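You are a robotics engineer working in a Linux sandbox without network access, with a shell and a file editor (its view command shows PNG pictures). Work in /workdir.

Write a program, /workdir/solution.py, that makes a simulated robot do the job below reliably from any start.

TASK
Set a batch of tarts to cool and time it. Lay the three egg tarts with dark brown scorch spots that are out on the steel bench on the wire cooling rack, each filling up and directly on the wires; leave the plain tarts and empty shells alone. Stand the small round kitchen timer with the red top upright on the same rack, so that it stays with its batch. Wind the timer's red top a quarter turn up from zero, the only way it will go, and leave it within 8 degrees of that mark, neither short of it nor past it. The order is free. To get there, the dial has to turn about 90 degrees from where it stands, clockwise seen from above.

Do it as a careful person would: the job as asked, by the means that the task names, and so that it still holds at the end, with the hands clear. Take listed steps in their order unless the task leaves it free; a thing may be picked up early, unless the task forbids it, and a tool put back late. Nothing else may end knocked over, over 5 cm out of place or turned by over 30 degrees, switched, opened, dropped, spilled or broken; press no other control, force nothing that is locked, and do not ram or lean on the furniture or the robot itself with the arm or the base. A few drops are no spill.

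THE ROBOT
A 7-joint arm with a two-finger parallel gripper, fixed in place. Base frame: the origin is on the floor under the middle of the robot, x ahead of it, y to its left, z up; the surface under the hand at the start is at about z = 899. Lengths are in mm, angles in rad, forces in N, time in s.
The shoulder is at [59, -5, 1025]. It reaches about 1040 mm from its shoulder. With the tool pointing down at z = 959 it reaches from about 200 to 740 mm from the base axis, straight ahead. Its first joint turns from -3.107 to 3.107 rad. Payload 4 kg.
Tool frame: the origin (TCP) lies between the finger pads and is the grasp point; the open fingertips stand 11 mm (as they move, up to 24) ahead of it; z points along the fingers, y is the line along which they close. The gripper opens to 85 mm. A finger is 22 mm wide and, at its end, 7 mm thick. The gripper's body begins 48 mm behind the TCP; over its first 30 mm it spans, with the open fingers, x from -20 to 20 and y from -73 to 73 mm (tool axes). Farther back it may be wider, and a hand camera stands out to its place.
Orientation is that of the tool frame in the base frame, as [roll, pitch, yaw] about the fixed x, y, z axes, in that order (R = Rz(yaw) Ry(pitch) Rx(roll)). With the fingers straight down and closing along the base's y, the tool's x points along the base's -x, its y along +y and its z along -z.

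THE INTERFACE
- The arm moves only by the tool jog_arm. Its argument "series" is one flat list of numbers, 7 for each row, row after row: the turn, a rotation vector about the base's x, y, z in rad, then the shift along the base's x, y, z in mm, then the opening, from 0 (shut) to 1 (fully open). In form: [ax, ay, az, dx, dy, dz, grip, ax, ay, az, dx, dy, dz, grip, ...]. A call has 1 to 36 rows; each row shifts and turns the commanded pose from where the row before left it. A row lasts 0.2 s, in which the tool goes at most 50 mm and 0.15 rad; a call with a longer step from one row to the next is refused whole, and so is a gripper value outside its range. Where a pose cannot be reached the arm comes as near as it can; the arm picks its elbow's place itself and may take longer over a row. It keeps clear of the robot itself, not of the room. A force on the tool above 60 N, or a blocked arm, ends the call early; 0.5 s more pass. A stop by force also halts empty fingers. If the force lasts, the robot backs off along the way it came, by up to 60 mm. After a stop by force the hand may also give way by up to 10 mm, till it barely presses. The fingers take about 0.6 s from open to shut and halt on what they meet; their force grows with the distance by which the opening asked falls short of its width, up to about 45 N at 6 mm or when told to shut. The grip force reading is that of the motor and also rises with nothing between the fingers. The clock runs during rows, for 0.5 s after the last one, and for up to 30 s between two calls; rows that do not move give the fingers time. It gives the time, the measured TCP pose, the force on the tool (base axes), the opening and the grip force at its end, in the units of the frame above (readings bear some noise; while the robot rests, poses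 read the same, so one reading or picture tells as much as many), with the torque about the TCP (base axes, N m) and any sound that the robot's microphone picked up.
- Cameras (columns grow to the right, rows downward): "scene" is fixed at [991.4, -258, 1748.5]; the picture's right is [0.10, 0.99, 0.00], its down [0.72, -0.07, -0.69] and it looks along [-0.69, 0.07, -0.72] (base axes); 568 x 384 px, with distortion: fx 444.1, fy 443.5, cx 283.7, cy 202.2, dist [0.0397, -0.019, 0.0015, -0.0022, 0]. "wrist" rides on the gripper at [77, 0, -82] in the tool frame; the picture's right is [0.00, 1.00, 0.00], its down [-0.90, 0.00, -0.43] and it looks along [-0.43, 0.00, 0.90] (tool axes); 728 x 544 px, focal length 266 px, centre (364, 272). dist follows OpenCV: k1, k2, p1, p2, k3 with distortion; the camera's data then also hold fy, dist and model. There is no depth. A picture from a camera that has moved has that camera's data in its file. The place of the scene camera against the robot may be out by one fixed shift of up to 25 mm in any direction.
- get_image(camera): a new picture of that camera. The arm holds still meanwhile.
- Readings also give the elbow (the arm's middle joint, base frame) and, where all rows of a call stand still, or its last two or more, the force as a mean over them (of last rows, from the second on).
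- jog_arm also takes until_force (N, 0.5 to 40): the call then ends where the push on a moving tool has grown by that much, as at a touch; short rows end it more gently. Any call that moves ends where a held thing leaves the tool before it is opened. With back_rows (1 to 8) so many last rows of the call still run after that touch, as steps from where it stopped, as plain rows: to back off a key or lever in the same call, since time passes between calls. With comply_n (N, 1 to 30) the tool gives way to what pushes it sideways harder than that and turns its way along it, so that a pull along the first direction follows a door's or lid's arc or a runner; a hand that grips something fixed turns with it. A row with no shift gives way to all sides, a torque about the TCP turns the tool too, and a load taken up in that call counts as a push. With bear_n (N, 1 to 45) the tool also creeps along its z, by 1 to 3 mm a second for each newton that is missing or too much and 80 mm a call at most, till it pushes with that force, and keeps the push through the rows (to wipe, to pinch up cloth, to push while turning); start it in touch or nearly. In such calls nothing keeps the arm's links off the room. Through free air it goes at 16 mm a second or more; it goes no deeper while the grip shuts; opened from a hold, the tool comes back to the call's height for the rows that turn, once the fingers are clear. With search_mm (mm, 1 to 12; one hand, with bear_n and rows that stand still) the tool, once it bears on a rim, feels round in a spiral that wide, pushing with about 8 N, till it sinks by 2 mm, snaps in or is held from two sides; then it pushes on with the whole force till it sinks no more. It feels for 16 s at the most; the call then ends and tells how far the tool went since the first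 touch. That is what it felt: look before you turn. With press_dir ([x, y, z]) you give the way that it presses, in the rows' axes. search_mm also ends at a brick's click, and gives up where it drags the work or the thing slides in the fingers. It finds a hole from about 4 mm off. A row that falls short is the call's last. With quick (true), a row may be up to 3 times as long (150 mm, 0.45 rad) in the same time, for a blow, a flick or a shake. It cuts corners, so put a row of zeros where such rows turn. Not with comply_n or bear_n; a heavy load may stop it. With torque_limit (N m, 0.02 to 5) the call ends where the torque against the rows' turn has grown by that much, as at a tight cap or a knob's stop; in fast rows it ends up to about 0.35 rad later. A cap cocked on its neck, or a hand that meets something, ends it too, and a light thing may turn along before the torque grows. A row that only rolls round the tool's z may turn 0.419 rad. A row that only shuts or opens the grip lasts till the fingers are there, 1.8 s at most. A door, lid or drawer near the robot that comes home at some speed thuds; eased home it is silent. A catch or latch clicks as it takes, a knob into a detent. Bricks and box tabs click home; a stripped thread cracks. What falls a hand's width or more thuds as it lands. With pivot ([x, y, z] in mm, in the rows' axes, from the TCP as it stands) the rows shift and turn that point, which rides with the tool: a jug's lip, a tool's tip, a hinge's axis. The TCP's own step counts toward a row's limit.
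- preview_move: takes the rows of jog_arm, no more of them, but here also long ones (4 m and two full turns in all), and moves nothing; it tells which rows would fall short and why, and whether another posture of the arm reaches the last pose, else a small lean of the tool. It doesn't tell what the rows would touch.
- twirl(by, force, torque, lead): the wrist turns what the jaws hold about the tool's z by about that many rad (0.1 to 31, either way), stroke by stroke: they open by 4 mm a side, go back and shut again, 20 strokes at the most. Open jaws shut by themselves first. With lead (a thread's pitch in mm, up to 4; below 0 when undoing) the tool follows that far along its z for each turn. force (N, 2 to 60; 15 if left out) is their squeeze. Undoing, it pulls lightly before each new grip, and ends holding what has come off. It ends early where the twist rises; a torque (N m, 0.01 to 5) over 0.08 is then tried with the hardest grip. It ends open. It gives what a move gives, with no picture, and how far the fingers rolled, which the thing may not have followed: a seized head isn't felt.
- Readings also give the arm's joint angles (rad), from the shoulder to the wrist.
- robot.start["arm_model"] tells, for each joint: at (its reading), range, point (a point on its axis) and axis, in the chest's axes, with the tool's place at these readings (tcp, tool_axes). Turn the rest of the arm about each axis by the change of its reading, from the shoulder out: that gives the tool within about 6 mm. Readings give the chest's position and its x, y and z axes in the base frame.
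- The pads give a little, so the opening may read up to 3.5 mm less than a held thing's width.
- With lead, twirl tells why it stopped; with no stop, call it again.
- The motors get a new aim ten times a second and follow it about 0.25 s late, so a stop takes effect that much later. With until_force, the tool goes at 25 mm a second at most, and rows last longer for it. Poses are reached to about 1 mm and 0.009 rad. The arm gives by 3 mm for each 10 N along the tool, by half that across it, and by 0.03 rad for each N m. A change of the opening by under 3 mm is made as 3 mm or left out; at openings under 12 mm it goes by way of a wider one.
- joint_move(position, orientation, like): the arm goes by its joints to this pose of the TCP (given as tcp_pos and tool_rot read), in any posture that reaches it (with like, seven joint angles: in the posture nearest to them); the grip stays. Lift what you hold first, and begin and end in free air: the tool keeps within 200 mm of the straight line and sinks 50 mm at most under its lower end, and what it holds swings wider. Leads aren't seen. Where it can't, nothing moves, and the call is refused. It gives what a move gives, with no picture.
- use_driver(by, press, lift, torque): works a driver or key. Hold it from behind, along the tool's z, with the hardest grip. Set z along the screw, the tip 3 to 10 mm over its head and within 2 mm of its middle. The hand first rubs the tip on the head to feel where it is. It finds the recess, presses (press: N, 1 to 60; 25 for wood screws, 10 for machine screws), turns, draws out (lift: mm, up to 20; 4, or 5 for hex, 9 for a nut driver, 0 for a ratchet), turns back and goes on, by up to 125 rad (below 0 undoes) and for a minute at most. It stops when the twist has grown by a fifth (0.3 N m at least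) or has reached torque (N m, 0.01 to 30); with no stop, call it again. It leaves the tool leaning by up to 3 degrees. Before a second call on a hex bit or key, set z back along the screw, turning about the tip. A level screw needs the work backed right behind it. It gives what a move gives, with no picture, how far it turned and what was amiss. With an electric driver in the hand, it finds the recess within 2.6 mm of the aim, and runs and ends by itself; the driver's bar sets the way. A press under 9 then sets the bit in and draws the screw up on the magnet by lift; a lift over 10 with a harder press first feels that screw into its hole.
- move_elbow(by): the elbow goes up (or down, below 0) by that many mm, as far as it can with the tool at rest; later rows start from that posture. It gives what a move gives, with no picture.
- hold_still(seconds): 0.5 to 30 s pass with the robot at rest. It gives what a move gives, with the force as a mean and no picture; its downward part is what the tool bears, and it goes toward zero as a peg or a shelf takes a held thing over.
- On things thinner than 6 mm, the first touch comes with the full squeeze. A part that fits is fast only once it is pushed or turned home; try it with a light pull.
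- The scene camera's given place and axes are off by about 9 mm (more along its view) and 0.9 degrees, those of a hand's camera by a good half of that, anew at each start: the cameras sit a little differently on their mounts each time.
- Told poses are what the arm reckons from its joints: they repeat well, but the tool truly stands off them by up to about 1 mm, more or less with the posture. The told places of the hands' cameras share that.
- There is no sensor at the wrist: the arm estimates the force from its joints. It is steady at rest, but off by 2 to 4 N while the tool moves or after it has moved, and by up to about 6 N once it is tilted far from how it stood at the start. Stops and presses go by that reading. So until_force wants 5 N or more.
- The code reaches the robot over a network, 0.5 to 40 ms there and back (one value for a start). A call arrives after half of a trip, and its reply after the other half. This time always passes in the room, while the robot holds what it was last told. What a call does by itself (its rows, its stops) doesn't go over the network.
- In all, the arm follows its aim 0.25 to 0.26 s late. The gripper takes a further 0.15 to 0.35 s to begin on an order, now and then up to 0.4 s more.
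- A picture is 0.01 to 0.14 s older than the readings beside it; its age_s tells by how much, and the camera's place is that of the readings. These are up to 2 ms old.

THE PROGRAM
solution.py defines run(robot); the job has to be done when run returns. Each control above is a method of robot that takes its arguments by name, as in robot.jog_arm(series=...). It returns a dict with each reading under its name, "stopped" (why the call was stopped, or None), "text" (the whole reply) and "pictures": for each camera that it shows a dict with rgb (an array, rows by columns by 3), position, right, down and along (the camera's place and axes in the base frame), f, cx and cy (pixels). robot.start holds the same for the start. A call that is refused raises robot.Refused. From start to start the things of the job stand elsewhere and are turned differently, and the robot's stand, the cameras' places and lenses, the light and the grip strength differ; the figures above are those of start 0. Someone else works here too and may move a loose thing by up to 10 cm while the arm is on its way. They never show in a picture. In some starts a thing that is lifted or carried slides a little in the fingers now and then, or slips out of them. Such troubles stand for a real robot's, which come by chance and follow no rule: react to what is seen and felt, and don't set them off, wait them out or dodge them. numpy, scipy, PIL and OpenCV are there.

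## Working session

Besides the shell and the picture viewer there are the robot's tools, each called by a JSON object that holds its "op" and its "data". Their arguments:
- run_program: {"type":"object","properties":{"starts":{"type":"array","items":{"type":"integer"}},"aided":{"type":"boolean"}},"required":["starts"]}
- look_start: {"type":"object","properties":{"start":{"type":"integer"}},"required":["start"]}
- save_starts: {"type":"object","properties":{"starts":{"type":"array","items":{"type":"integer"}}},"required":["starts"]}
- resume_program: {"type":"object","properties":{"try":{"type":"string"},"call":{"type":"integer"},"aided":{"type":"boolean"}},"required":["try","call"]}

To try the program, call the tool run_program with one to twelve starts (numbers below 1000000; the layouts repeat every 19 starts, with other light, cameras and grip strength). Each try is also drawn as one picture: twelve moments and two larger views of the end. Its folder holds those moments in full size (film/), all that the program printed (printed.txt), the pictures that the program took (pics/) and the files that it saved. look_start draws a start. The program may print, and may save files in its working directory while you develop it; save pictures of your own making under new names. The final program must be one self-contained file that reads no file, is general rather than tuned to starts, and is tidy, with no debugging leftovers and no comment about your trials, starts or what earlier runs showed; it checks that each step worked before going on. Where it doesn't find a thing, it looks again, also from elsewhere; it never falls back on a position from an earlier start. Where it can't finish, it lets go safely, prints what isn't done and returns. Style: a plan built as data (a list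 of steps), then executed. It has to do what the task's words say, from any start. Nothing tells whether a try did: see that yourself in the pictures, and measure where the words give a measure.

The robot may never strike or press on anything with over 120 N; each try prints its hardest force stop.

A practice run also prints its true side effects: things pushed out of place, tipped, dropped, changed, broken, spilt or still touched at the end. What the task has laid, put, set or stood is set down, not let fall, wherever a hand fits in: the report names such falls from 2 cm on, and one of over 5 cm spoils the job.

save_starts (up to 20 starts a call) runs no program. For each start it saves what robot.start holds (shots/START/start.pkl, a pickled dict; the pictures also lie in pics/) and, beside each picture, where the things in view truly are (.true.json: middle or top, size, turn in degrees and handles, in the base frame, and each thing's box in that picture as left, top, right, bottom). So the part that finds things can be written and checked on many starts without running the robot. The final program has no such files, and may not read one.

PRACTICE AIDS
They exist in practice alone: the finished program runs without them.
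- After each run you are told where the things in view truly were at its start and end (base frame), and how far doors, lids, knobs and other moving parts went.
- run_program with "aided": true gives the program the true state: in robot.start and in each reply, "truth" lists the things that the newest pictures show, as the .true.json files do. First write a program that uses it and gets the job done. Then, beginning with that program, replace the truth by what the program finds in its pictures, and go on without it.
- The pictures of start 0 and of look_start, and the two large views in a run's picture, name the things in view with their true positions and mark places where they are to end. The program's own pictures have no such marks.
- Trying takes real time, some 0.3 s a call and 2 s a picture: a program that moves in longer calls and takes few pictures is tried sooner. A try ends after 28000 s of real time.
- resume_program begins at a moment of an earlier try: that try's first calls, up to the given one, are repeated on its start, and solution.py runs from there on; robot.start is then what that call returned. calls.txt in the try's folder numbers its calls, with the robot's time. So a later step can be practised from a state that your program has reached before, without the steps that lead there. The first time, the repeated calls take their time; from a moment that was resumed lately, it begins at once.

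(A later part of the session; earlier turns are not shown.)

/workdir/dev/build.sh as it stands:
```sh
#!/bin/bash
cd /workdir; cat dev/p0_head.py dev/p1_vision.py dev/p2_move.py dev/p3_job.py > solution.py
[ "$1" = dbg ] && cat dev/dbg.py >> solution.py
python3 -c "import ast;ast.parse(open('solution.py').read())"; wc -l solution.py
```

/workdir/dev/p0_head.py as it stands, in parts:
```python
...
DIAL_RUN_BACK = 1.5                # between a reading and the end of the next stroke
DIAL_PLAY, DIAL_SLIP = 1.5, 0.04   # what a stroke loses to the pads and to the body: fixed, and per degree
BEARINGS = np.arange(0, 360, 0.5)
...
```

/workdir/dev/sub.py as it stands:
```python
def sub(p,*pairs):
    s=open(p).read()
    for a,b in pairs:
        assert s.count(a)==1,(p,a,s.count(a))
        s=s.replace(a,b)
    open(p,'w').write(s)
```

{"op": "run_program", "data": {"starts": [57,58,59,60,61,62,63,64,66,67,68,69]}}

```text
start 57: the program ran to its end; ended at 206 s after 120 calls; force stops 0; side effects: none; picture: runs/034_start57/film.png
truly, at the start (base frame, mm): portuguese egg tart middle [16.0, -590.0, 914.0], turned -137.0 degrees; cooling rack top [338.0, -349.0, 917.0], turned -131.0 degrees; portuguese egg tart middle [194.0, -639.0, 914.0], turned -14.0 degrees; portuguese egg tart middle [650.0, 78.0, 914.0], turned -155.0 degrees; kitchen timer middle [615.0, -99.0, 916.0], turned -155.0 degrees; dial middle [615.0, -99.0, 946.0], turned to 0.0 degrees (shut 0.0, open 355.0); cooling rack middle [338.0, -349.0, 908.0], turned -131.0 degrees; pastry brush middle [507.0, -466.0, 906.0], turned -131.0 degrees
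truly, at the end (base frame, mm): portuguese egg tart middle [456.0, -294.0, 932.0], turned -138.0 degrees; cooling rack top [338.0, -349.0, 917.0], turned -131.0 degrees; portuguese egg tart middle [301.0, -473.0, 932.0], turned -30.0 degrees; portuguese egg tart middle [344.0, -272.0, 932.0], turned -160.0 degrees; kitchen timer middle [378.0, -383.0, 934.0], turned -167.0 degrees; dial middle [378.0, -383.0, 964.0], turned to 92.2 degrees (shut 0.0, open 355.0); cooling rack middle [338.0, -349.0, 908.0], turned -131.0 degrees; pastry brush middle [507.0, -466.0, 906.0], turned -131.0 degrees; kitchen scale tare button middle [429.0, -646.0, 918.0], slid to -0.0 (shut 0.0, open 2.0); egg wash bowl middle [622.0, -509.0, 922.0], turned -131.0 degrees
truly, parts that move: dial turns from 0 (shut) to 355 (open) degrees: 0 at the start, 0 to 94.1 on the way, 92.2 at the end; mini oven timer dial turns from 0 (shut) to 270 (open) degrees: 0 at the start, 0 to 0 on the way, 0 at the end; kitchen scale tare button slides from 0 (shut) to 2 (open) mm: -0 at the start, -0 to -0 on the way, -0 at the end; stationery drawer slides from 0 (shut) to 350 (open) mm: 0 at the start, 0 to 0 on the way, 0 at the end
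Done; the dial reads 93 degrees.
J |q3| 1.12 |q5| 0.95 q6 0.64..1.92 |q7| 2.25 q4 1.89

start 58: the program ran to its end; ended at 230 s after 140 calls; force stops 0; side effects: none; picture: runs/034_start58/film.png
truly, at the start (base frame, mm): portuguese egg tart middle [412.0, -519.0, 911.0], turned 147.0 degrees; cooling rack top [454.0, 79.0, 914.0], turned 104.0 degrees; portuguese egg tart middle [400.0, -314.0, 911.0], turned -21.0 degrees; portuguese egg tart middle [409.0, 458.0, 911.0], turned 147.0 degrees; kitchen timer middle [582.0, 523.0, 913.0], turned 2.0 degrees; dial middle [582.0, 523.0, 944.0], turned to 0.0 degrees (shut 0.0, open 355.0); tongs middle [643.0, -321.0, 911.0], turned -89.0 degrees; cooling rack middle [454.0, 79.0, 905.0], turned 104.0 degrees; stationery drawer middle [500.0, -244.0, 753.0], slid to 0.0 (shut 0.0, open 350.0); kitchen scale tare button middle [725.0, -168.0, 915.0], slid to -0.0 (shut 0.0, open 2.0); pastry brush middle [663.0, 18.0, 903.0], turned -89.0 degrees
truly, at the end (base frame, mm): portuguese egg tart middle [425.0, 6.0, 929.0], turned 147.0 degrees; cooling rack top [454.0, 79.0, 914.0], turned 104.0 degrees; portuguese egg tart middle [533.0, -23.0, 929.0], turned -28.0 degrees; portuguese egg tart middle [475.0, 206.0, 929.0], turned 172.0 degrees; kitchen timer middle [504.0, 90.0, 931.0], turned -31.0 degrees; dial middle [504.0, 90.0, 962.0], turned to 94.9 degrees (shut 0.0, open 355.0); cooling rack middle [454.0, 79.0, 905.0], turned 104.0 degrees; pastry brush middle [663.0, 18.0, 903.0], turned -89.0 degrees; fork-crimped curry puff middle [734.0, 259.0, 928.0], turned -89.0 degrees; egg wash bowl middle [777.0, 63.0, 919.0], turned -89.0 degrees; floured pastry board middle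 [734.0, 257.0, 907.0], turned -89.0 degrees
truly, parts that move: dial turns from 0 (shut) to 355 (open) degrees: 0 at the start, 0 to 96.3 on the way, 94.9 at the end; stationery drawer slides from 0 (shut) to 350 (open) mm: 0 at the start, 0 to 0 on the way, 0 at the end; kitchen scale tare button slides from 0 (shut) to 2 (open) mm: -0 at the start, -0 to -0 on the way, -0 at the end; mini oven timer dial turns from 0 (shut) to 270 (open) degrees: 0 at the start, 0 to 0 on the way, 0 at the end; pastry tool drawer slides from 0 (shut) to 350 (open) mm: 0 at the start, 0 to 0 on the way, 0 at the end; mini oven door turns from 0 (shut) to 88 (open) degrees: -0 at the start, -0 to -0 on the way, -0 at the end
put a tart on the rack: the tart is not between the fingers
Done; the dial reads 96 degrees.
J |q3| 0.79 |q5| 1.02 q6 0.57..1.92 |q7| 2.23 q4 2.18

start 59: the program ran to its end; ended at 212 s after 139 calls; force stops 0; side effects: none; picture: runs/034_start59/film.png
truly, at the start (base frame, mm): portuguese egg tart middle [32.0, -584.0, 921.0], turned 81.0 degrees; cooling rack top [316.0, -412.0, 924.0], turned -133.0 degrees; portuguese egg tart middle [1.0, -720.0, 921.0], turned -128.0 degrees; portuguese egg tart middle [595.0, -294.0, 921.0], turned 112.0 degrees; kitchen timer middle [756.0, -91.0, 923.0], turned 6.0 degrees; dial middle [756.0, -91.0, 953.0], turned to 0.0 degrees (shut 0.0, open 355.0); cooling rack middle [316.0, -412.0, 915.0], turned -133.0 degrees; pastry brush middle [481.0, -536.0, 913.0], turned -133.0 degrees
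truly, at the end (base frame, mm): portuguese egg tart middle [277.0, -540.0, 939.0], turned 56.0 degrees; cooling rack top [317.0, -412.0, 924.0], turned -133.0 degrees; portuguese egg tart middle [243.0, -433.0, 939.0], turned -151.0 degrees; portuguese egg tart middle [379.0, -306.0, 939.0], turned 81.0 degrees; kitchen timer middle [356.0, -454.0, 941.0], turned -6.0 degrees; dial middle [356.0, -454.0, 971.0], turned to 94.0 degrees (shut 0.0, open 355.0); cooling rack middle [317.0, -412.0, 915.0], turned -133.0 degrees; pastry brush middle [481.0, -536.0, 913.0], turned -133.0 degrees; egg wash bowl middle [594.0, -584.0, 929.0], turned -133.0 degrees
truly, parts that move: dial turns from 0 (shut) to 355 (open) degrees: 0 at the start, 0 to 95.2 on the way, 94 at the end; mini oven temperature dial turns from 0 (shut) to 270 (open) degrees: 0 at the start, 0 to 0 on the way, 0 at the end; mini oven timer dial turns from 0 (shut) to 270 (open) degrees: 0 at the start, 0 to 0 on the way, 0 at the end; pastry tool drawer slides from 0 (shut) to 350 (open) mm: 0 at the start, 0 to 0 on the way, 0 at the end; four-tart box lid turns from 0 (shut) to 115 (open) degrees: 86.8 at the start, 86.8 to 86.8 on the way, 86.8 at the end; mini oven door turns from 0 (shut) to 88 (open) degrees: -0 at the start, -0 to -0 on the way, -0 at the end; kitchen scale tare button slides from 0 (shut) to 2 (open) mm: -0 at the start, -0 to -0 on the way, -0 at the end
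put a timer on the rack: the timer is not between the fingers
Done; the dial reads 94 degrees.
J |q3| 0.79 |q5| 0.93 q6 0.30..1.93 |q7| 2.19 q4 2.05

start 60: the program ran to its end; ended at 185 s after 119 calls; force stops 0; side effects: none; picture: runs/034_start60/film.png
truly, at the start (base frame, mm): portuguese egg tart middle [111.0, -629.0, 906.0], turned 94.0 degrees; cooling rack top [376.0, -283.0, 909.0], turned 29.0 degrees; portuguese egg tart middle [42.0, -536.0, 906.0], turned 164.0 degrees; portuguese egg tart middle [698.0, -10.0, 906.0], turned 169.0 degrees; kitchen timer middle [658.0, -117.0, 908.0], turned -29.0 degrees; dial middle [658.0, -117.0, 939.0], turned to 0.0 degrees (shut 0.0, open 355.0); cooling rack middle [376.0, -283.0, 900.0], turned 29.0 degrees
truly, at the end (base frame, mm): portuguese egg tart middle [301.0, -272.0, 924.0], turned 89.0 degrees; cooling rack top [376.0, -283.0, 909.0], turned 29.0 degrees; portuguese egg tart middle [301.0, -385.0, 924.0], turned 150.0 degrees; portuguese egg tart middle [508.0, -268.0, 924.0], turned -162.0 degrees; kitchen timer middle [406.0, -328.0, 926.0], turned -38.0 degrees; dial middle [406.0, -328.0, 957.0], turned to 89.9 degrees (shut 0.0, open 355.0); cooling rack middle [376.0, -283.0, 900.0], turned 29.0 degrees; pastry brush middle [566.0, -463.0, 898.0], turned -134.0 degrees
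truly, parts that move: dial turns from 0 (shut) to 355 (open) degrees: 0 at the start, 0 to 91.2 on the way, 89.9 at the end; kitchen scale tare button slides from 0 (shut) to 2 (open) mm: -0 at the start, -0 to -0 on the way, -0 at the end; mini oven timer dial turns from 0 (shut) to 270 (open) degrees: 0 at the start, 0 to 0 on the way, 0 at the end; mini oven door turns from 0 (shut) to 88 (open) degrees: -0 at the start, -0 to -0 on the way, -0 at the end
Done; the dial reads 90 degrees.
J |q3| 0.78 |q5| 0.46 q6 0.43..1.91 |q7| 2.16 q4 2.20

start 61: the program ran to its end; ended at 193 s after 127 calls; force stops 0; side effects: none; picture: runs/034_start61/film.png
truly, at the start (base frame, mm): portuguese egg tart middle [395.0, -588.0, 922.0], turned -134.0 degrees; cooling rack top [465.0, -103.0, 924.0], turned -98.0 degrees; portuguese egg tart middle [449.0, -381.0, 922.0], turned -65.0 degrees; portuguese egg tart middle [443.0, 313.0, 922.0], turned 73.0 degrees; kitchen timer middle [621.0, 201.0, 923.0], turned -24.0 degrees; dial middle [621.0, 201.0, 954.0], turned to 0.0 degrees (shut 0.0, open 355.0); cooling rack middle [465.0, -103.0, 915.0], turned -98.0 degrees
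truly, at the end (base frame, mm): portuguese egg tart middle [412.0, -161.0, 940.0], turned -140.0 degrees; cooling rack top [465.0, -103.0, 924.0], turned -98.0 degrees; portuguese egg tart middle [502.0, -228.0, 940.0], turned -86.0 degrees; portuguese egg tart middle [536.0, 6.0, 940.0], turned 62.0 degrees; kitchen timer middle [519.0, -111.0, 941.0], turned -54.0 degrees; dial middle [519.0, -111.0, 972.0], turned to 90.6 degrees (shut 0.0, open 355.0); cooling rack middle [465.0, -103.0, 915.0], turned -98.0 degrees; pastry brush middle [691.0, -101.0, 913.0], turned -93.0 degrees; kitchen scale tare button middle [739.0, -292.0, 925.0], slid to -0.0 (shut 0.0, open 2.0); egg wash bowl middle [808.0, -65.0, 929.0], turned -93.0 degrees
truly, parts that move: dial turns from 0 (shut) to 355 (open) degrees: 0 at the start, 0 to 92 on the way, 90.6 at the end; mini oven timer dial turns from 0 (shut) to 270 (open) degrees: 0 at the start, 0 to 0 on the way, 0 at the end; kitchen scale tare button slides from 0 (shut) to 2 (open) mm: -0 at the start, -0 to -0 on the way, -0 at the end; stationery drawer slides from 0 (shut) to 350 (open) mm: 0 at the start, 0 to 0 on the way, 0 at the end
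Done; the dial reads 90 degrees.
J |q3| 0.81 |q5| 1.98 q6 0.27..1.92 |q7| 2.36 q4 2.34

start 62: the program ran to its end; ended at 188 s after 131 calls; force stops 0; side effects: none; picture: runs/034_start62/film.png
truly, at the start (base frame, mm): portuguese egg tart middle [420.0, -319.0, 911.0], turned -13.0 degrees; cooling rack top [427.0, 28.0, 914.0], turned -108.0 degrees; portuguese egg tart middle [305.0, -410.0, 911.0], turned -73.0 degrees; portuguese egg tart middle [522.0, 412.0, 911.0], turned -146.0 degrees; kitchen timer middle [413.0, 412.0, 913.0], turned 99.0 degrees; dial middle [413.0, 412.0, 944.0], turned to 0.0 degrees (shut 0.0, open 355.0); cooling rack middle [427.0, 28.0, 905.0], turned -108.0 degrees
truly, at the end (base frame, mm): portuguese egg tart middle [447.0, -98.0, 929.0], turned -21.0 degrees; cooling rack top [428.0, 28.0, 914.0], turned -108.0 degrees; portuguese egg tart middle [350.0, -86.0, 929.0], turned -82.0 degrees; portuguese egg tart middle [516.0, 128.0, 929.0], turned -109.0 degrees; kitchen timer middle [479.0, 17.0, 931.0], turned 108.0 degrees; dial middle [479.0, 17.0, 962.0], turned to 95.3 degrees (shut 0.0, open 355.0); cooling rack middle [428.0, 28.0, 905.0], turned -108.0 degrees; pastry brush middle [700.0, -27.0, 903.0], turned -97.0 degrees
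truly, parts that move: dial turns from 0 (shut) to 355 (open) degrees: 0 at the start, 0 to 96.4 on the way, 95.3 at the end; mini oven timer dial turns from 0 (shut) to 270 (open) degrees: 0 at the start, 0 to 0 on the way, 0 at the end; kitchen scale tare button slides from 0 (shut) to 2 (open) mm: -0 at the start, -0 to -0 on the way, -0 at the end; stationery drawer slides from 0 (shut) to 350 (open) mm: 0 at the start, 0 to 0 on the way, 0 at the end
put a timer on the rack: the timer has moved
Done; the dial reads 95 degrees.
J |q3| 0.78 |q5| 0.46 q6 0.68..1.92 |q7| 2.25 q4 2.11

start 63: the program ran to its end; ended at 204 s after 132 calls; force stops 0; side effects: none; picture: runs/034_start63/film.png
truly, at the start (base frame, mm): portuguese egg tart middle [12.0, -656.0, 919.0], turned -165.0 degrees; cooling rack top [267.0, -338.0, 922.0], turned -137.0 degrees; portuguese egg tart middle [163.0, -799.0, 919.0], turned 130.0 degrees; portuguese egg tart middle [562.0, 1.0, 919.0], turned 13.0 degrees; kitchen timer middle [573.0, -149.0, 921.0], turned -32.0 degrees; dial middle [573.0, -149.0, 951.0], turned to 0.0 degrees (shut 0.0, open 355.0); cooling rack middle [267.0, -338.0, 913.0], turned -137.0 degrees; pastry brush middle [424.0, -472.0, 911.0], turned -137.0 degrees; tongs middle [160.0, -685.0, 919.0], turned -137.0 degrees; kitchen scale tare button middle [328.0, -644.0, 923.0], slid to -0.0 (shut 0.0, open 2.0)
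truly, at the end (base frame, mm): portuguese egg tart middle [216.0, -460.0, 937.0], turned 159.0 degrees; cooling rack top [264.0, -340.0, 922.0], turned -137.0 degrees; portuguese egg tart middle [193.0, -349.0, 937.0], turned 166.0 degrees; portuguese egg tart middle [390.0, -300.0, 937.0], turned 14.0 degrees; kitchen timer middle [305.0, -383.0, 939.0], turned -52.0 degrees; dial middle [305.0, -383.0, 969.0], turned to 90.3 degrees (shut 0.0, open 355.0); cooling rack middle [264.0, -340.0, 913.0], turned -137.0 degrees; pastry brush middle [424.0, -472.0, 911.0], turned -137.0 degrees; kitchen scale tare button middle [328.0, -644.0, 923.0], slid to -0.0 (shut 0.0, open 2.0); egg wash bowl middle [534.0, -527.0, 927.0], turned -137.0 degrees
truly, parts that move: dial turns from 0 (shut) to 355 (open) degrees: 0 at the start, 0 to 91.4 on the way, 90.3 at the end; kitchen scale tare button slides from 0 (shut) to 2 (open) mm: -0 at the start, -0 to -0 on the way, -0 at the end; mini oven temperature dial turns from 0 (shut) to 270 (open) degrees: 0 at the start, 0 to 0 on the way, 0 at the end; mini oven timer dial turns from 0 (shut) to 270 (open) degrees: 0 at the start, 0 to 0 on the way, 0 at the end; four-tart box lid turns from 0 (shut) to 115 (open) degrees: 98 at the start, 98 to 98 on the way, 98 at the end
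put a tart on the rack: the tart has moved
Done; the dial reads 90 degrees.
J |q3| 1.11 |q5| 0.95 q6 0.82..1.92 |q7| 2.36 q4 2.17

start 64: the program ran to its end; ended at 207 s after 125 calls; force stops 0; side effects: none; picture: runs/034_start64/film.png
truly, at the start (base frame, mm): portuguese egg tart middle [224.0, -648.0, 911.0], turned -70.0 degrees; cooling rack top [372.0, -365.0, 914.0], turned -129.0 degrees; portuguese egg tart middle [60.0, -703.0, 911.0], turned -73.0 degrees; portuguese egg tart middle [524.0, -86.0, 911.0], turned 58.0 degrees; kitchen timer middle [854.0, -114.0, 913.0], turned -172.0 degrees; dial middle [854.0, -114.0, 943.0], turned to 0.0 degrees (shut 0.0, open 355.0); cooling rack middle [372.0, -365.0, 905.0], turned -129.0 degrees; stationery drawer middle [298.0, -516.0, 753.0], slid to 0.0 (shut 0.0, open 350.0)
truly, at the end (base frame, mm): portuguese egg tart middle [344.0, -490.0, 929.0], turned -91.0 degrees; cooling rack top [372.0, -365.0, 914.0], turned -129.0 degrees; portuguese egg tart middle [259.0, -442.0, 929.0], turned -85.0 degrees; portuguese egg tart middle [492.0, -305.0, 929.0], turned 63.0 degrees; kitchen timer middle [418.0, -396.0, 931.0], turned 159.0 degrees; dial middle [418.0, -396.0, 961.0], turned to 89.8 degrees (shut 0.0, open 355.0); cooling rack middle [372.0, -365.0, 905.0], turned -129.0 degrees; pastry brush middle [545.0, -477.0, 903.0], turned -129.0 degrees; kitchen scale tare button middle [473.0, -660.0, 915.0], slid to -0.0 (shut 0.0, open 2.0); egg wash bowl middle [661.0, -517.0, 919.0], turned -129.0 degrees
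truly, parts that move: dial turns from 0 (shut) to 355 (open) degrees: 0 at the start, 0 to 91.4 on the way, 89.8 at the end; stationery drawer slides from 0 (shut) to 350 (open) mm: 0 at the start, 0 to 0 on the way, 0 at the end; mini oven temperature dial turns from 0 (shut) to 270 (open) degrees: 0 at the start, 0 to 0 on the way, 0 at the end; kitchen scale tare button slides from 0 (shut) to 2 (open) mm: -0 at the start, -0 to -0 on the way, -0 at the end; mini oven door turns from 0 (shut) to 88 (open) degrees: -0 at the start, -0 to -0 on the way, -0 at the end; mini oven timer dial turns from 0 (shut) to 270 (open) degrees: 0 at the start, 0 to 0 on the way, 0 at the end
Done; the dial reads 90 degrees.
J |q3| 0.92 |q5| 0.68 q6 -0.10..1.92 |q7| 2.23 q4 2.19

start 66: the program ran to its end; ended at 195 s after 121 calls; force stops 0; side effects: none; picture: runs/034_start66/film.png
truly, at the start (base frame, mm): portuguese egg tart middle [10.0, -538.0, 908.0], turned -116.0 degrees; cooling rack top [280.0, -281.0, 911.0], turned -129.0 degrees; portuguese egg tart middle [67.0, -633.0, 908.0], turned 61.0 degrees; portuguese egg tart middle [545.0, 59.0, 908.0], turned 31.0 degrees; kitchen timer middle [566.0, -137.0, 910.0], turned -121.0 degrees; dial middle [566.0, -137.0, 941.0], turned to 0.0 degrees (shut 0.0, open 355.0); cooling rack middle [280.0, -281.0, 902.0], turned -129.0 degrees; mini oven temperature dial middle [797.0, -83.0, 1086.0], turned to 0.0 degrees (shut 0.0, open 270.0); fork-crimped curry puff middle [662.0, -253.0, 926.0], turned -129.0 degrees
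truly, at the end (base frame, mm): portuguese egg tart middle [251.0, -409.0, 926.0], turned -143.0 degrees; cooling rack top [280.0, -281.0, 911.0], turned -129.0 degrees; portuguese egg tart middle [208.0, -302.0, 926.0], turned 37.0 degrees; portuguese egg tart middle [399.0, -224.0, 926.0], turned 37.0 degrees; kitchen timer middle [324.0, -315.0, 928.0], turned 178.0 degrees; dial middle [324.0, -315.0, 959.0], turned to 89.3 degrees (shut 0.0, open 355.0); cooling rack middle [280.0, -281.0, 902.0], turned -129.0 degrees; pastry brush middle [454.0, -392.0, 900.0], turned -129.0 degrees; kitchen scale tare button middle [383.0, -575.0, 912.0], slid to -0.0 (shut 0.0, open 2.0); egg wash bowl middle [570.0, -431.0, 916.0], turned -129.0 degrees
truly, parts that move: dial turns from 0 (shut) to 355 (open) degrees: 0 at the start, 0 to 91.1 on the way, 89.3 at the end; mini oven temperature dial turns from 0 (shut) to 270 (open) degrees: 0 at the start, 0 to 0 on the way, 0 at the end; mini oven timer dial turns from 0 (shut) to 270 (open) degrees: 0 at the start, 0 to 0 on the way, 0 at the end; kitchen scale tare button slides from 0 (shut) to 2 (open) mm: -0 at the start, -0 to -0 on the way, -0 at the end; mini oven door turns from 0 (shut) to 88 (open) degrees: -0 at the start, -0 to -0 on the way, -0 at the end
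Done; the dial reads 90 degrees.
J |q3| 0.81 |q5| 1.77 q6 0.57..1.91 |q7| 2.37 q4 2.27

start 67: the program ran to its end; ended at 206 s after 123 calls; force stops 0; side effects: none; picture: runs/034_start67/film.png
truly, at the start (base frame, mm): portuguese egg tart middle [284.0, -314.0, 921.0], turned -160.0 degrees; cooling rack top [376.0, -49.0, 924.0], turned -99.0 degrees; portuguese egg tart middle [360.0, -497.0, 921.0], turned -36.0 degrees; portuguese egg tart middle [573.0, 207.0, 921.0], turned -143.0 degrees; kitchen timer middle [522.0, 356.0, 923.0], turned 163.0 degrees; dial middle [522.0, 356.0, 953.0], turned to 0.0 degrees (shut 0.0, open 355.0); cooling rack middle [376.0, -49.0, 915.0], turned -99.0 degrees; tongs middle [583.0, -357.0, 921.0], turned -97.0 degrees; kitchen scale tare button middle [684.0, -218.0, 925.0], slid to -0.0 (shut 0.0, open 2.0); pastry brush middle [648.0, -24.0, 913.0], turned -97.0 degrees; kitchen scale middle [776.0, -173.0, 915.0], turned -97.0 degrees; egg wash bowl middle [768.0, 4.0, 929.0], turned -97.0 degrees
truly, at the end (base frame, mm): portuguese egg tart middle [410.0, -175.0, 939.0], turned -179.0 degrees; cooling rack top [377.0, -49.0, 924.0], turned -99.0 degrees; portuguese egg tart middle [311.0, -176.0, 939.0], turned -65.0 degrees; portuguese egg tart middle [448.0, 56.0, 939.0], turned -174.0 degrees; kitchen timer middle [426.0, -58.0, 941.0], turned 131.0 degrees; dial middle [426.0, -58.0, 971.0], turned to 94.7 degrees (shut 0.0, open 355.0); cooling rack middle [377.0, -49.0, 915.0], turned -99.0 degrees; pastry brush middle [648.0, -24.0, 913.0], turned -97.0 degrees; kitchen scale tare button middle [684.0, -218.0, 925.0], slid to -0.0 (shut 0.0, open 2.0)
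truly, parts that move: dial turns from 0 (shut) to 355 (open) degrees: 0 at the start, 0 to 95.8 on the way, 94.7 at the end; kitchen scale tare button slides from 0 (shut) to 2 (open) mm: -0 at the start, -0 to -0 on the way, -0 at the end; mini oven temperature dial turns from 0 (shut) to 270 (open) degrees: 0 at the start, 0 to 0 on the way, 0 at the end; mini oven timer dial turns from 0 (shut) to 270 (open) degrees: 0 at the start, 0 to 0 on the way, 0 at the end; stationery drawer slides from 0 (shut) to 350 (open) mm: 0 at the start, 0 to 0 on the way, 0 at the end; mini oven door turns from 0 (shut) to 88 (open) degrees: -0 at the start, -0 to -0 on the way, -0 at the end
Done; the dial reads 95 degrees.
J |q3| 1.96 |q5| 1.53 q6 0.53..1.92 |q7| 2.35 q4 2.30

start 68: the program ran to its end; ended at 204 s after 126 calls; force stops 0; side effects: none; picture: runs/034_start68/film.png
truly, at the start (base frame, mm): portuguese egg tart middle [102.0, -593.0, 906.0], turned 122.0 degrees; cooling rack top [343.0, -355.0, 909.0], turned 50.0 degrees; portuguese egg tart middle [39.0, -681.0, 906.0], turned -165.0 degrees; portuguese egg tart middle [642.0, -148.0, 906.0], turned 21.0 degrees; kitchen timer middle [762.0, -47.0, 908.0], turned 136.0 degrees; dial middle [762.0, -47.0, 938.0], turned to 0.0 degrees (shut 0.0, open 355.0); cooling rack middle [343.0, -355.0, 900.0], turned 50.0 degrees
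truly, at the end (base frame, mm): portuguese egg tart middle [310.0, -480.0, 924.0], turned 106.0 degrees; cooling rack top [342.0, -356.0, 909.0], turned 50.0 degrees; portuguese egg tart middle [225.0, -434.0, 924.0], turned 169.0 degrees; portuguese egg tart middle [459.0, -297.0, 924.0], turned 35.0 degrees; kitchen timer middle [388.0, -391.0, 926.0], turned 130.0 degrees; dial middle [388.0, -391.0, 956.0], turned to 88.2 degrees (shut 0.0, open 355.0); cooling rack middle [342.0, -356.0, 900.0], turned 50.0 degrees; pastry brush middle [498.0, -526.0, 898.0], turned -136.0 degrees; egg wash bowl middle [609.0, -579.0, 914.0], turned -136.0 degrees
truly, parts that move: dial turns from 0 (shut) to 355 (open) degrees: 0 at the start, 0 to 90.1 on the way, 88.2 at the end; mini oven temperature dial turns from 0 (shut) to 270 (open) degrees: 0 at the start, 0 to 0 on the way, 0 at the end; mini oven timer dial turns from 0 (shut) to 270 (open) degrees: 0 at the start, 0 to 0 on the way, 0 at the end; stationery drawer slides from 0 (shut) to 350 (open) mm: 0 at the start, 0 to 0 on the way, 0 at the end; mini oven door turns from 0 (shut) to 88 (open) degrees: -0 at the start, -0 to -0 on the way, -0 at the end; kitchen scale tare button slides from 0 (shut) to 2 (open) mm: -0 at the start, -0 to -0 on the way, -0 at the end
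Done; the dial reads 89 degrees.
J |q3| 1.00 |q5| 0.64 q6 0.52..1.92 |q7| 2.24 q4 1.91

start 69: the program ran to its end; ended at 198 s after 126 calls; force stops 0; side effects: none; picture: runs/034_start69/film.png
truly, at the start (base frame, mm): portuguese egg tart middle [539.0, -364.0, 915.0], turned 34.0 degrees; cooling rack top [492.0, -23.0, 918.0], turned -88.0 degrees; portuguese egg tart middle [497.0, -529.0, 915.0], turned -165.0 degrees; portuguese egg tart middle [368.0, 468.0, 915.0], turned 163.0 degrees; kitchen timer middle [540.0, 535.0, 917.0], turned 135.0 degrees; dial middle [540.0, 535.0, 947.0], turned to 0.0 degrees (shut 0.0, open 355.0); cooling rack middle [492.0, -23.0, 909.0], turned -88.0 degrees; mini oven temperature dial middle [712.0, 490.0, 1092.0], turned to 0.0 degrees (shut 0.0, open 270.0); pastry tool drawer middle [517.0, 340.0, 757.0], slid to 0.0 (shut 0.0, open 350.0); fork-crimped curry puff middle [763.0, 247.0, 932.0], turned -88.0 degrees; floured pastry board middle [763.0, 246.0, 911.0], turned -88.0 degrees
truly, at the end (base frame, mm): portuguese egg tart middle [554.0, -138.0, 933.0], turned 18.0 degrees; cooling rack top [492.0, -23.0, 918.0], turned -88.0 degrees; portuguese egg tart middle [543.0, 98.0, 933.0], turned -140.0 degrees; portuguese egg tart middle [449.0, 112.0, 933.0], turned 177.0 degrees; kitchen timer middle [547.0, -19.0, 935.0], turned 129.0 degrees; dial middle [547.0, -19.0, 965.0], turned to 94.2 degrees (shut 0.0, open 355.0); cooling rack middle [492.0, -23.0, 909.0], turned -88.0 degrees; pastry brush middle [696.0, 6.0, 907.0], turned -88.0 degrees; kitchen scale tare button middle [761.0, -179.0, 919.0], slid to -0.0 (shut 0.0, open 2.0); egg wash bowl middle [809.0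, 52.0, 923.0], turned -88.0 degrees
truly, parts that move: dial turns from 0 (shut) to 355 (open) degrees: 0 at the start, 0 to 95.2 on the way, 94.2 at the end; mini oven temperature dial turns from 0 (shut) to 270 (open) degrees: 0 at the start, 0 to 0 on the way, 0 at the end; pastry tool drawer slides from 0 (shut) to 350 (open) mm: 0 at the start, 0 to 0 on the way, 0 at the end; kitchen scale tare button slides from 0 (shut) to 2 (open) mm: -0 at the start, -0 to -0 on the way, -0 at the end; stationery drawer slides from 0 (shut) to 350 (open) mm: 0 at the start, 0 to 0 on the way, 0 at the end; four-tart box lid turns from 0 (shut) to 115 (open) degrees: 87.7 at the start, 87.7 to 87.7 on the way, 87.7 at the end; mini oven door turns from 0 (shut) to 88 (open) degrees: -0 at the start, -0 to -0 on the way, -0 at the end; mini oven timer dial turns from 0 (shut) to 270 (open) degrees: 0 at the start, 0 to 0 on the way, 0 at the end
Done; the dial reads 95 degrees.
J |q3| 1.04 |q5| 0.78 q6 0.46..1.91 |q7| 2.30 q4 1.98
```

```bash
cd /workdir && grep -n -B14 -A14 "not between" runs/034_start58/dbg.txt | cut -c1-220; echo ======; grep -n -B12 -A14 "not between" runs/034_start59/dbg.txt | cut -c1-220
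```

```text
7-  50.4    . fit tart [ 0.7 -0.8  0.7] q0.78
8-  52.3    . grip (63.00) -> None gap 64.3 sq 2.3 at [408.4 458.4 918.6]
9-  57.1    . choose_way (tart, 0.00) -> (path13 zmax0, P[475.4 205.3 936.6] y26 t0 s0) bench 895.5
10-  60.4    . rack_has_moved  -> False 
11-  62.3    ! t 62.3 stopped in row 6: the force on the tool changed by as much a [475.8 205.7 940.2] [-0.9, 0.0, 0.1] gap 64.3 sq 2.3
12-  64.2    . grip (85.00) -> None gap 85.2 sq 0.1 at [475.6 205.8 940.7]
13-  67.8    . find_rack  -> R[451.2  77.4 913.5] 14.2 
14-  67.8    . inspect_rack () -> None (timer[577.2 514.6 899. ], tart[ 407.1 -515.1  899. ], tart[ 397.7 -312.4  895.5], tart[470.6 207.9 913.5])
15-  67.8 put a tart on the rack: done
16-  74.2    . line_up (tart[ 397.7 -312.4  895.5]) -> (tart[ 400.3 -313.   898.7], P[ 400.3 -313.   922.7] y1 t0 s0) bench 897.1
17-  78.1    . fit tart [ 1.  -0.6 -0.4] q0.77
18-  80.0    . grip (63.00) -> None gap 65.2 sq 3.6 at [ 400.2 -312.   922.9]
19-  85.3    . choose_way (tart, 0.00) -> (path16 zmax0, P[533.5 -23.5 940.9] y-3 t0 s0) bench 897.1
20-  87.8    ! t 87.8 stopped in row 9: the held thing left the tool; the commande [ 464.9 -172.4  960.9] [-0.9, -0.9, 1.0] gap 62.8 sq 0.1
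21:  88.5 put a tart on the rack: the tart is not between the fingers
22-  90.4    . grip (85.00) -> None gap 85.2 sq 0.1 at [ 465.  -172.3  961. ]
23-  95.0    . line_up (tart[ 453.8 -200.1  898.8]) -> (tart[ 453.9 -201.1  898.4], P[ 453.9 -201.1  922.4] y1 t0 s0) bench 897.7
24-  98.8    . fit tart [ 0.8 -0.4 -0.8] q0.80
25- 100.7    . grip (63.00) -> None gap 65.2 sq 3.1 at [ 454.1 -201.7  924. ]
26- 105.5    . choose_way (tart, 0.00) -> (path10 zmax0, P[533.5 -23.5 942. ] y-3 t0 s0) bench 897.7
27- 108.2    . rack_has_moved  -> False 
28- 112.1    . grip (85.00) -> None gap 85.2 sq 0.1 at [533.6 -23.5 939.6]
29- 115.7    . find_rack  -> R[451.2  77.4 915.7] 14.2 
30- 115.7    . inspect_rack () -> None (timer[577.2 514.6 899. ], tart[ 411.4 -514.4  897.3], tart[470.8 207.2 915.7], tart[529.8 -20.3 915.7])
31- 115.7 put a tart on the rack: done
32- 122.5    . line_up (timer[577.2 514.6 899. ]) -> (timer[581.6 522.9 896. ], P[581.6 522.9 932.2] y1 t45 s0) bench 897.2
33- 126.2    . fit timer [ 0.8 -0.3  0.8] q0.77
34- 128.3    . grip (50.00) -> None gap 61.6 sq 22.6 at [581.3 523.5 931.7]
35- 134.1    . choose_way (timer, 0.79) -> (path23 zmax0, P[501.6  90.1 949.7] y-33 t45 s0) bench 897.2
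======
26-  99.5    . grip (63.00) -> None gap 63.6 sq 4.2 at [   0.9 -720.2  931.4]
27- 104.2    . choose_way (tart, 0.44) -> (path19 zmax0, P[ 241.7 -430.9  949.4] y-67 t25 s0) bench 905.5
28- 108.8    . rack_has_moved  -> False 
29- 112.8    . grip (85.00) -> None gap 84.8 sq 0.1 at [ 242.  -430.8  948. ]
30- 116.3    . find_rack  -> R[ 316.8 -415.9  923.5] -42.7 
31- 116.3    . inspect_rack () -> None (timer[761.3 -95.5 899. ], tart[ 242.  -430.   923.5], tart[ 275.7 -537.1  923.5], tart[ 437.8 -368.1  923.5])
32- 116.3 put a tart on the rack: done
33- 123.6    . line_up (timer[761.3 -95.5 899. ]) -> (timer[754.7 -90.4 905.8], P[754.7 -90.4 941.8] y-44 t25 s0) bench 905.5
34- 127.1    . fit timer [ 0.8 -0.8 -0.7] q0.67
35- 129.0    . grip (50.00) -> None gap 61.5 sq 34.8 at [755.4 -90.3 941.7]
36- 134.3    . choose_way (timer, 0.44) -> (path29 zmax22, P[ 355.  -451.2  959.7] y-57 t25 s0) bench 905.5
37- 137.0    ! t 137.0 stopped in row 10: the held thing left the tool; the command [ 606.5 -169.2  980.5] [1.1, 0.6, 2.5] gap 45.6 sq 0.3
38: 139.0 put a timer on the rack: the timer is not between the fingers
39- 140.8    . grip (85.00) -> None gap 84.8 sq 0.1 at [ 607.1 -168.7  980.7]
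40- 145.4    . line_up (timer[ 624.2 -187.7  904.5]) -> (timer[ 623.6 -187.8  905.6], P[ 623.6 -187.8  941.6] y-44 t15 s0) bench 905.4
41- 149.1    . fit timer [ 0.8 -0.9 -0. ] q0.73
42- 151.2    . grip (50.00) -> None gap 62.1 sq 35.4 at [ 623.5 -187.6  942.1]
43- 156.6    . choose_way (timer, 0.26) -> (path22 zmax22, P[ 355.  -451.2  960.1] y-57 t15 s0) bench 905.4
44- 162.1    . rack_has_moved  -> False 
45- 166.0    . grip (85.00) -> None gap 85.2 sq 0.0 at [ 354.5 -451.9  959.3]
46- 169.4    . find_rack  -> R[ 316.8 -415.9  923.4] -42.7 
47- 169.4    . inspect_rack () -> None (tart[ 241.6 -430.8  923.4], tart[ 275.1 -537.9  923.4], tart[ 437.2 -369.4  923.4], timer[ 353.1 -451.5  923.4])
48- 169.4 put a timer on the rack: done
49- 176.2    . fit timer [-0.1  0.   0.1] q1.00
50- 179.6    . fit timer [0. 0. 0.] q1.00
51- 183.0    . fit timer [ 0.  -0.   0.1] q1.00
52- 186.3    . fit timer [0.1 0.  0.1] q1.00
```

View /workdir/runs/034_start58/film.png

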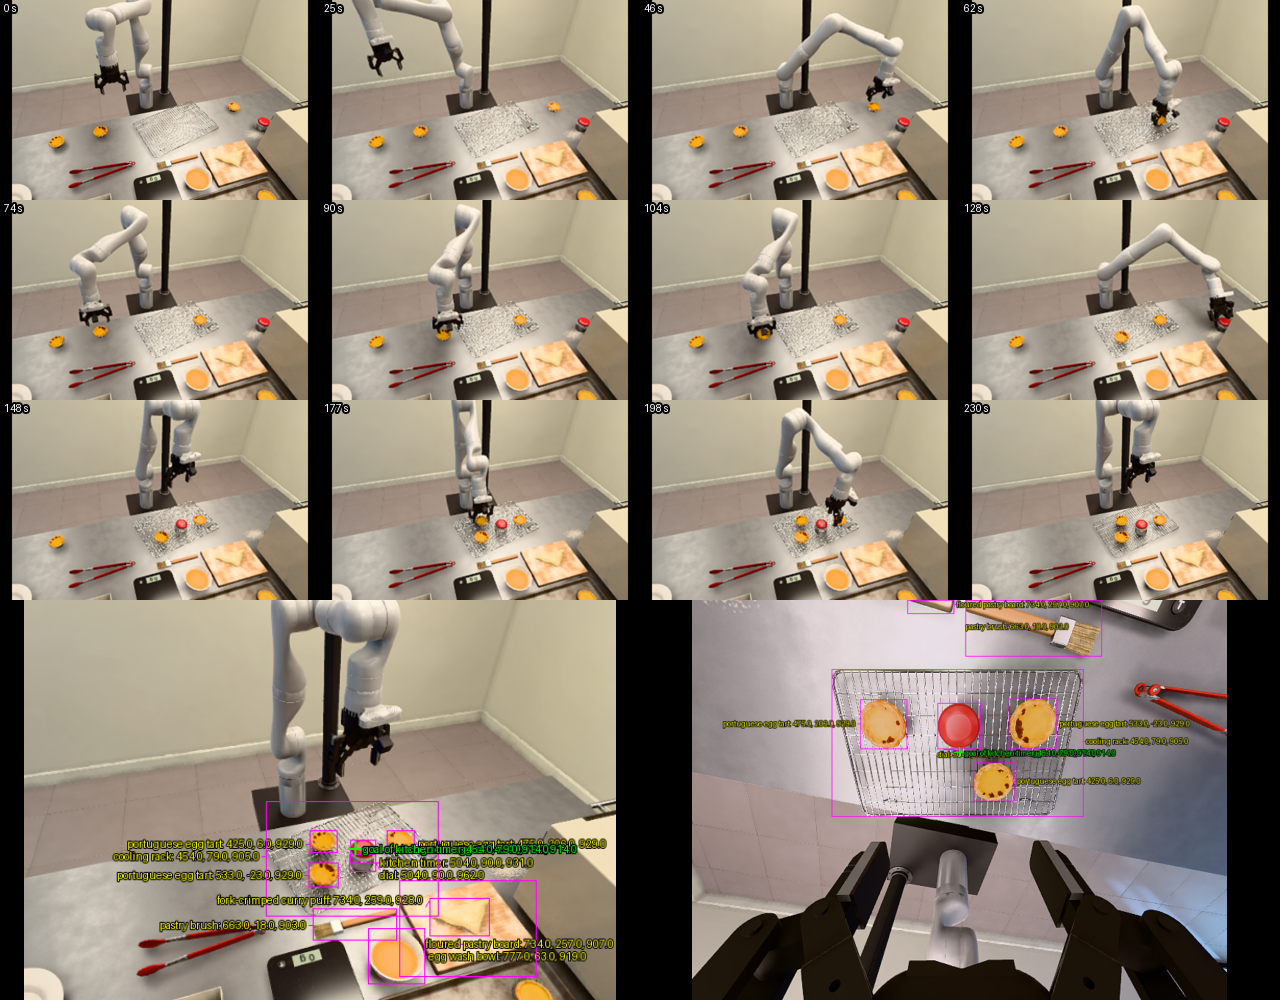

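```bash
cd /workdir && tail -22 runs/034_start59/dbg.txt | cut -c1-220; cat dev/mos.py; ls runs/034_start59/pics | tail -24
```

```text
 169.4 put a timer on the rack: done
 176.2    . fit timer [-0.1  0.   0.1] q1.00
 179.6    . fit timer [0. 0. 0.] q1.00
 183.0    . fit timer [ 0.  -0.   0.1] q1.00
 186.3    . fit timer [0.1 0.  0.1] q1.00
 189.7    . fit timer [0.  0.1 0.1] q1.00
 189.7    . read_side  -> (A, A, 264.50) 
 189.7    . dial_turn  -> (0.00, 1.00) 
 194.7    . fit timer [-0.2 -0.2 -0.5] q1.00
 198.5    . grip (50.00) -> None gap 62.1 sq 34.4 at [ 354.7 -451.9  981.5]
 207.4    . grip (85.00) -> None gap 85.2 sq 0.1 at [ 355.9 -453.2  980.6]
 208.5    . turn_dial ([ 355.  -452.2  924.8], 96.66) -> None bench 905.5
 209.6    . fit timer [-0.  -0.1  0.1] q1.00
 209.6    . read_side  -> (A, A, 263.00) 
 209.6    . dial_turn  -> (94.00, 0.87) 
 209.6 wind the timer: done
 212.3    . find_rack  -> R[ 316.8 -415.9  923.5] -42.7 
 212.3    . inspect_rack () -> None (tart[ 242.  -432.7  923.5], tart[ 277.  -538.9  922.7], timer[ 356.1 -453.8  924.3], tart[ 377.8 -305.7  923.5])
 212.3 check the rack with the hand clear: done
 212.3 Done; the dial reads 94 degrees.
 212.3    . cpu 15 s, pictures 38
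 212.3 J |q3| 0.79 |q5| 0.93 q6 0.30..1.93 |q7| 2.19 q4 2.05
import sys
from PIL import Image
out,cols,sc=sys.argv[1],int(sys.argv[2]),float(sys.argv[3]); fs=sys.argv[4:]
ims=[]
for f in fs:
    crop=None
    if ':' in f: f,c=f.split(':'); crop=tuple(int(v) for v in c.split(','))
    im=Image.open(f).convert('RGB')
    if crop: im=im.crop(crop)
    ims.append(im.resize((int(im.width*sc),int(im.height*sc)),Image.LANCZOS))
w=max(i.width for i in ims);h=max(i.height for i in ims)
M=Image.new('RGB',(w*cols,h*((len(ims)+cols-1)//cols)))
for k,i in enumerate(ims): M.paste(i,((k%cols)*w,(k//cols)*h))
M.save(out)
118_wrist.json
118_wrist.png
121_wrist.json
121_wrist.png
129_wrist.json
129_wrist.png
136_wrist.json
136_wrist.png
139_wrist.json
139_wrist.png
141_wrist.json
141_wrist.png
143_wrist.json
143_wrist.png
146_wrist.json
146_wrist.png
148_wrist.json
148_wrist.png
151_wrist.json
151_wrist.png
163_wrist.json
163_wrist.png
165_wrist.json
165_wrist.png
```

```bash
cd /workdir && P=runs/034_start59/pics; python3 dev/mos.py /tmp/m.png 3 0.55 $P/136_wrist.png $P/139_wrist.png $P/141_wrist.png $P/143_wrist.png $P/146_wrist.png $P/148_wrist.png $P/151_wrist.png $P/163_wrist.png $P/165_wrist.png
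```

```text
(no output)
```

View /tmp/m.png

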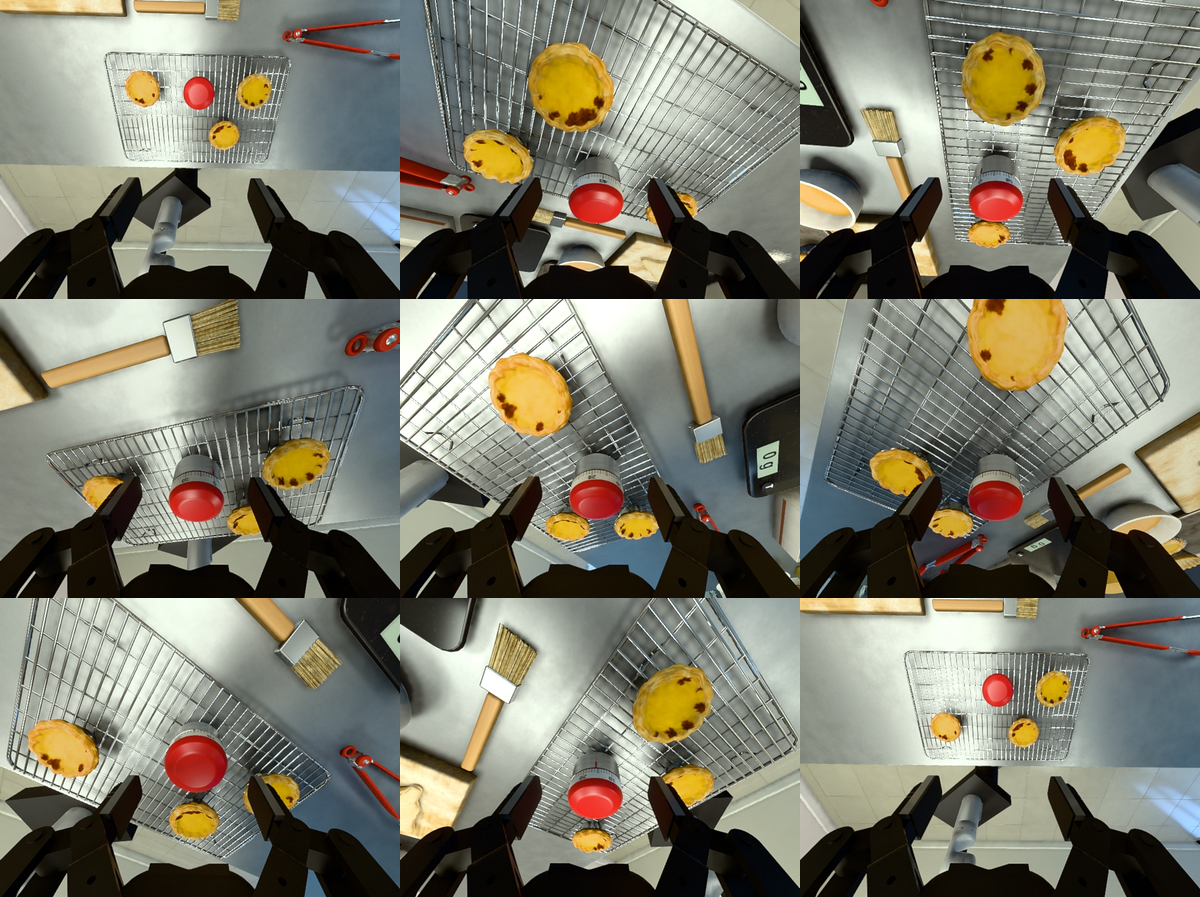

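```bash
cd /workdir && python3 - <<'E'
import sys; sys.path.insert(0,'dev')
from sub import sub
sub('dev/p0_head.py',("DIAL_PLAY, DIAL_SLIP = 1.5, 0.04   #","DIAL_PLAY, DIAL_SLIP = 1.5, 0.025  #"))
E
dev/build.sh; awk 'length>110{print FILENAME":"FNR": "$0}' dev/p[0-3]*.py
```

```text
1153 solution.py
dev/p1_vision.py:91:     """Pixels with the golden colour of a tart, or the red of the timer's top, from a level of saturation on."""
dev/p1_vision.py:111:     score = np.max([share(m, disc) - share(m, ring) / np.maximum(share(free, ring), 0.3) for m in masks], axis=0)
dev/p1_vision.py:136:         slopes = np.stack([((view.project(rim + d) - pixels) * normals).sum(axis=1) for d in np.eye(3)], 1) / scale
dev/p2_move.py:36:         corner = np.arccos(np.clip((FOREARM ** 2 + reach ** 2 - UPPER_ARM ** 2) / (2 * FOREARM * reach), -1, 1))
dev/p2_move.py:98:         """Follows poses slowly and gives up at a touch. The force is a rough estimate: one stop proves none."""
dev/p3_job.py:81:                 if not any(t.seen_from < 0.7 * new.seen_from and flat_distance(t.foot, new.foot) < 12 for t in same):
dev/p3_job.py:118:             poses = [around_base(a, radius, self.bench + height, np.radians(twist), 0.2) for a in np.radians(angles)]
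dev/p3_job.py:160:             posts = np.vstack([posts, np.column_stack([clutter[:, :2], np.tile((self.bench + 30, 0), (len(clutter), 1))])])
dev/p3_job.py:188:             lifts.append(next((h for h in CARRY_LIFTS if clearance(points + h * UP, posts) > 10), CARRY_LIFTS[-1]))
dev/p3_job.py:245:                     return seen, Pose(np.append(seen.foot[:2], floor + seen.kind.grasp), grasp.yaw, grasp.tilt)
dev/p3_job.py:340:         start, end = (Pose(foot + 52 * UP + out * heading(yaw), hand.yaw, hand.tilt).backed(24) for out in (32, -16))
dev/p3_job.py:365:         if self.missing(kind) > 0 and (not self.waiting(kind) or self.lost_at is not None and not self.all_found()):
dev/p3_job.py:391:             self.arm.try_path([pose.shifted(rise * UP) if over_rack else pose.backed(rise / np.cos(pose.tilt))], 15.0)
dev/p3_job.py:408:             poses = [Pose(foot + out * heading(side) + 86 * UP, side, tilt) for out, tilt in ((52, -0.12), (35, 0.0))]
dev/p3_job.py:470:         undone = [f"{self.missing(k)} {k.name}(s) not on the rack" for k in (TART, TIMER) if self.missing(k) > 0]
```

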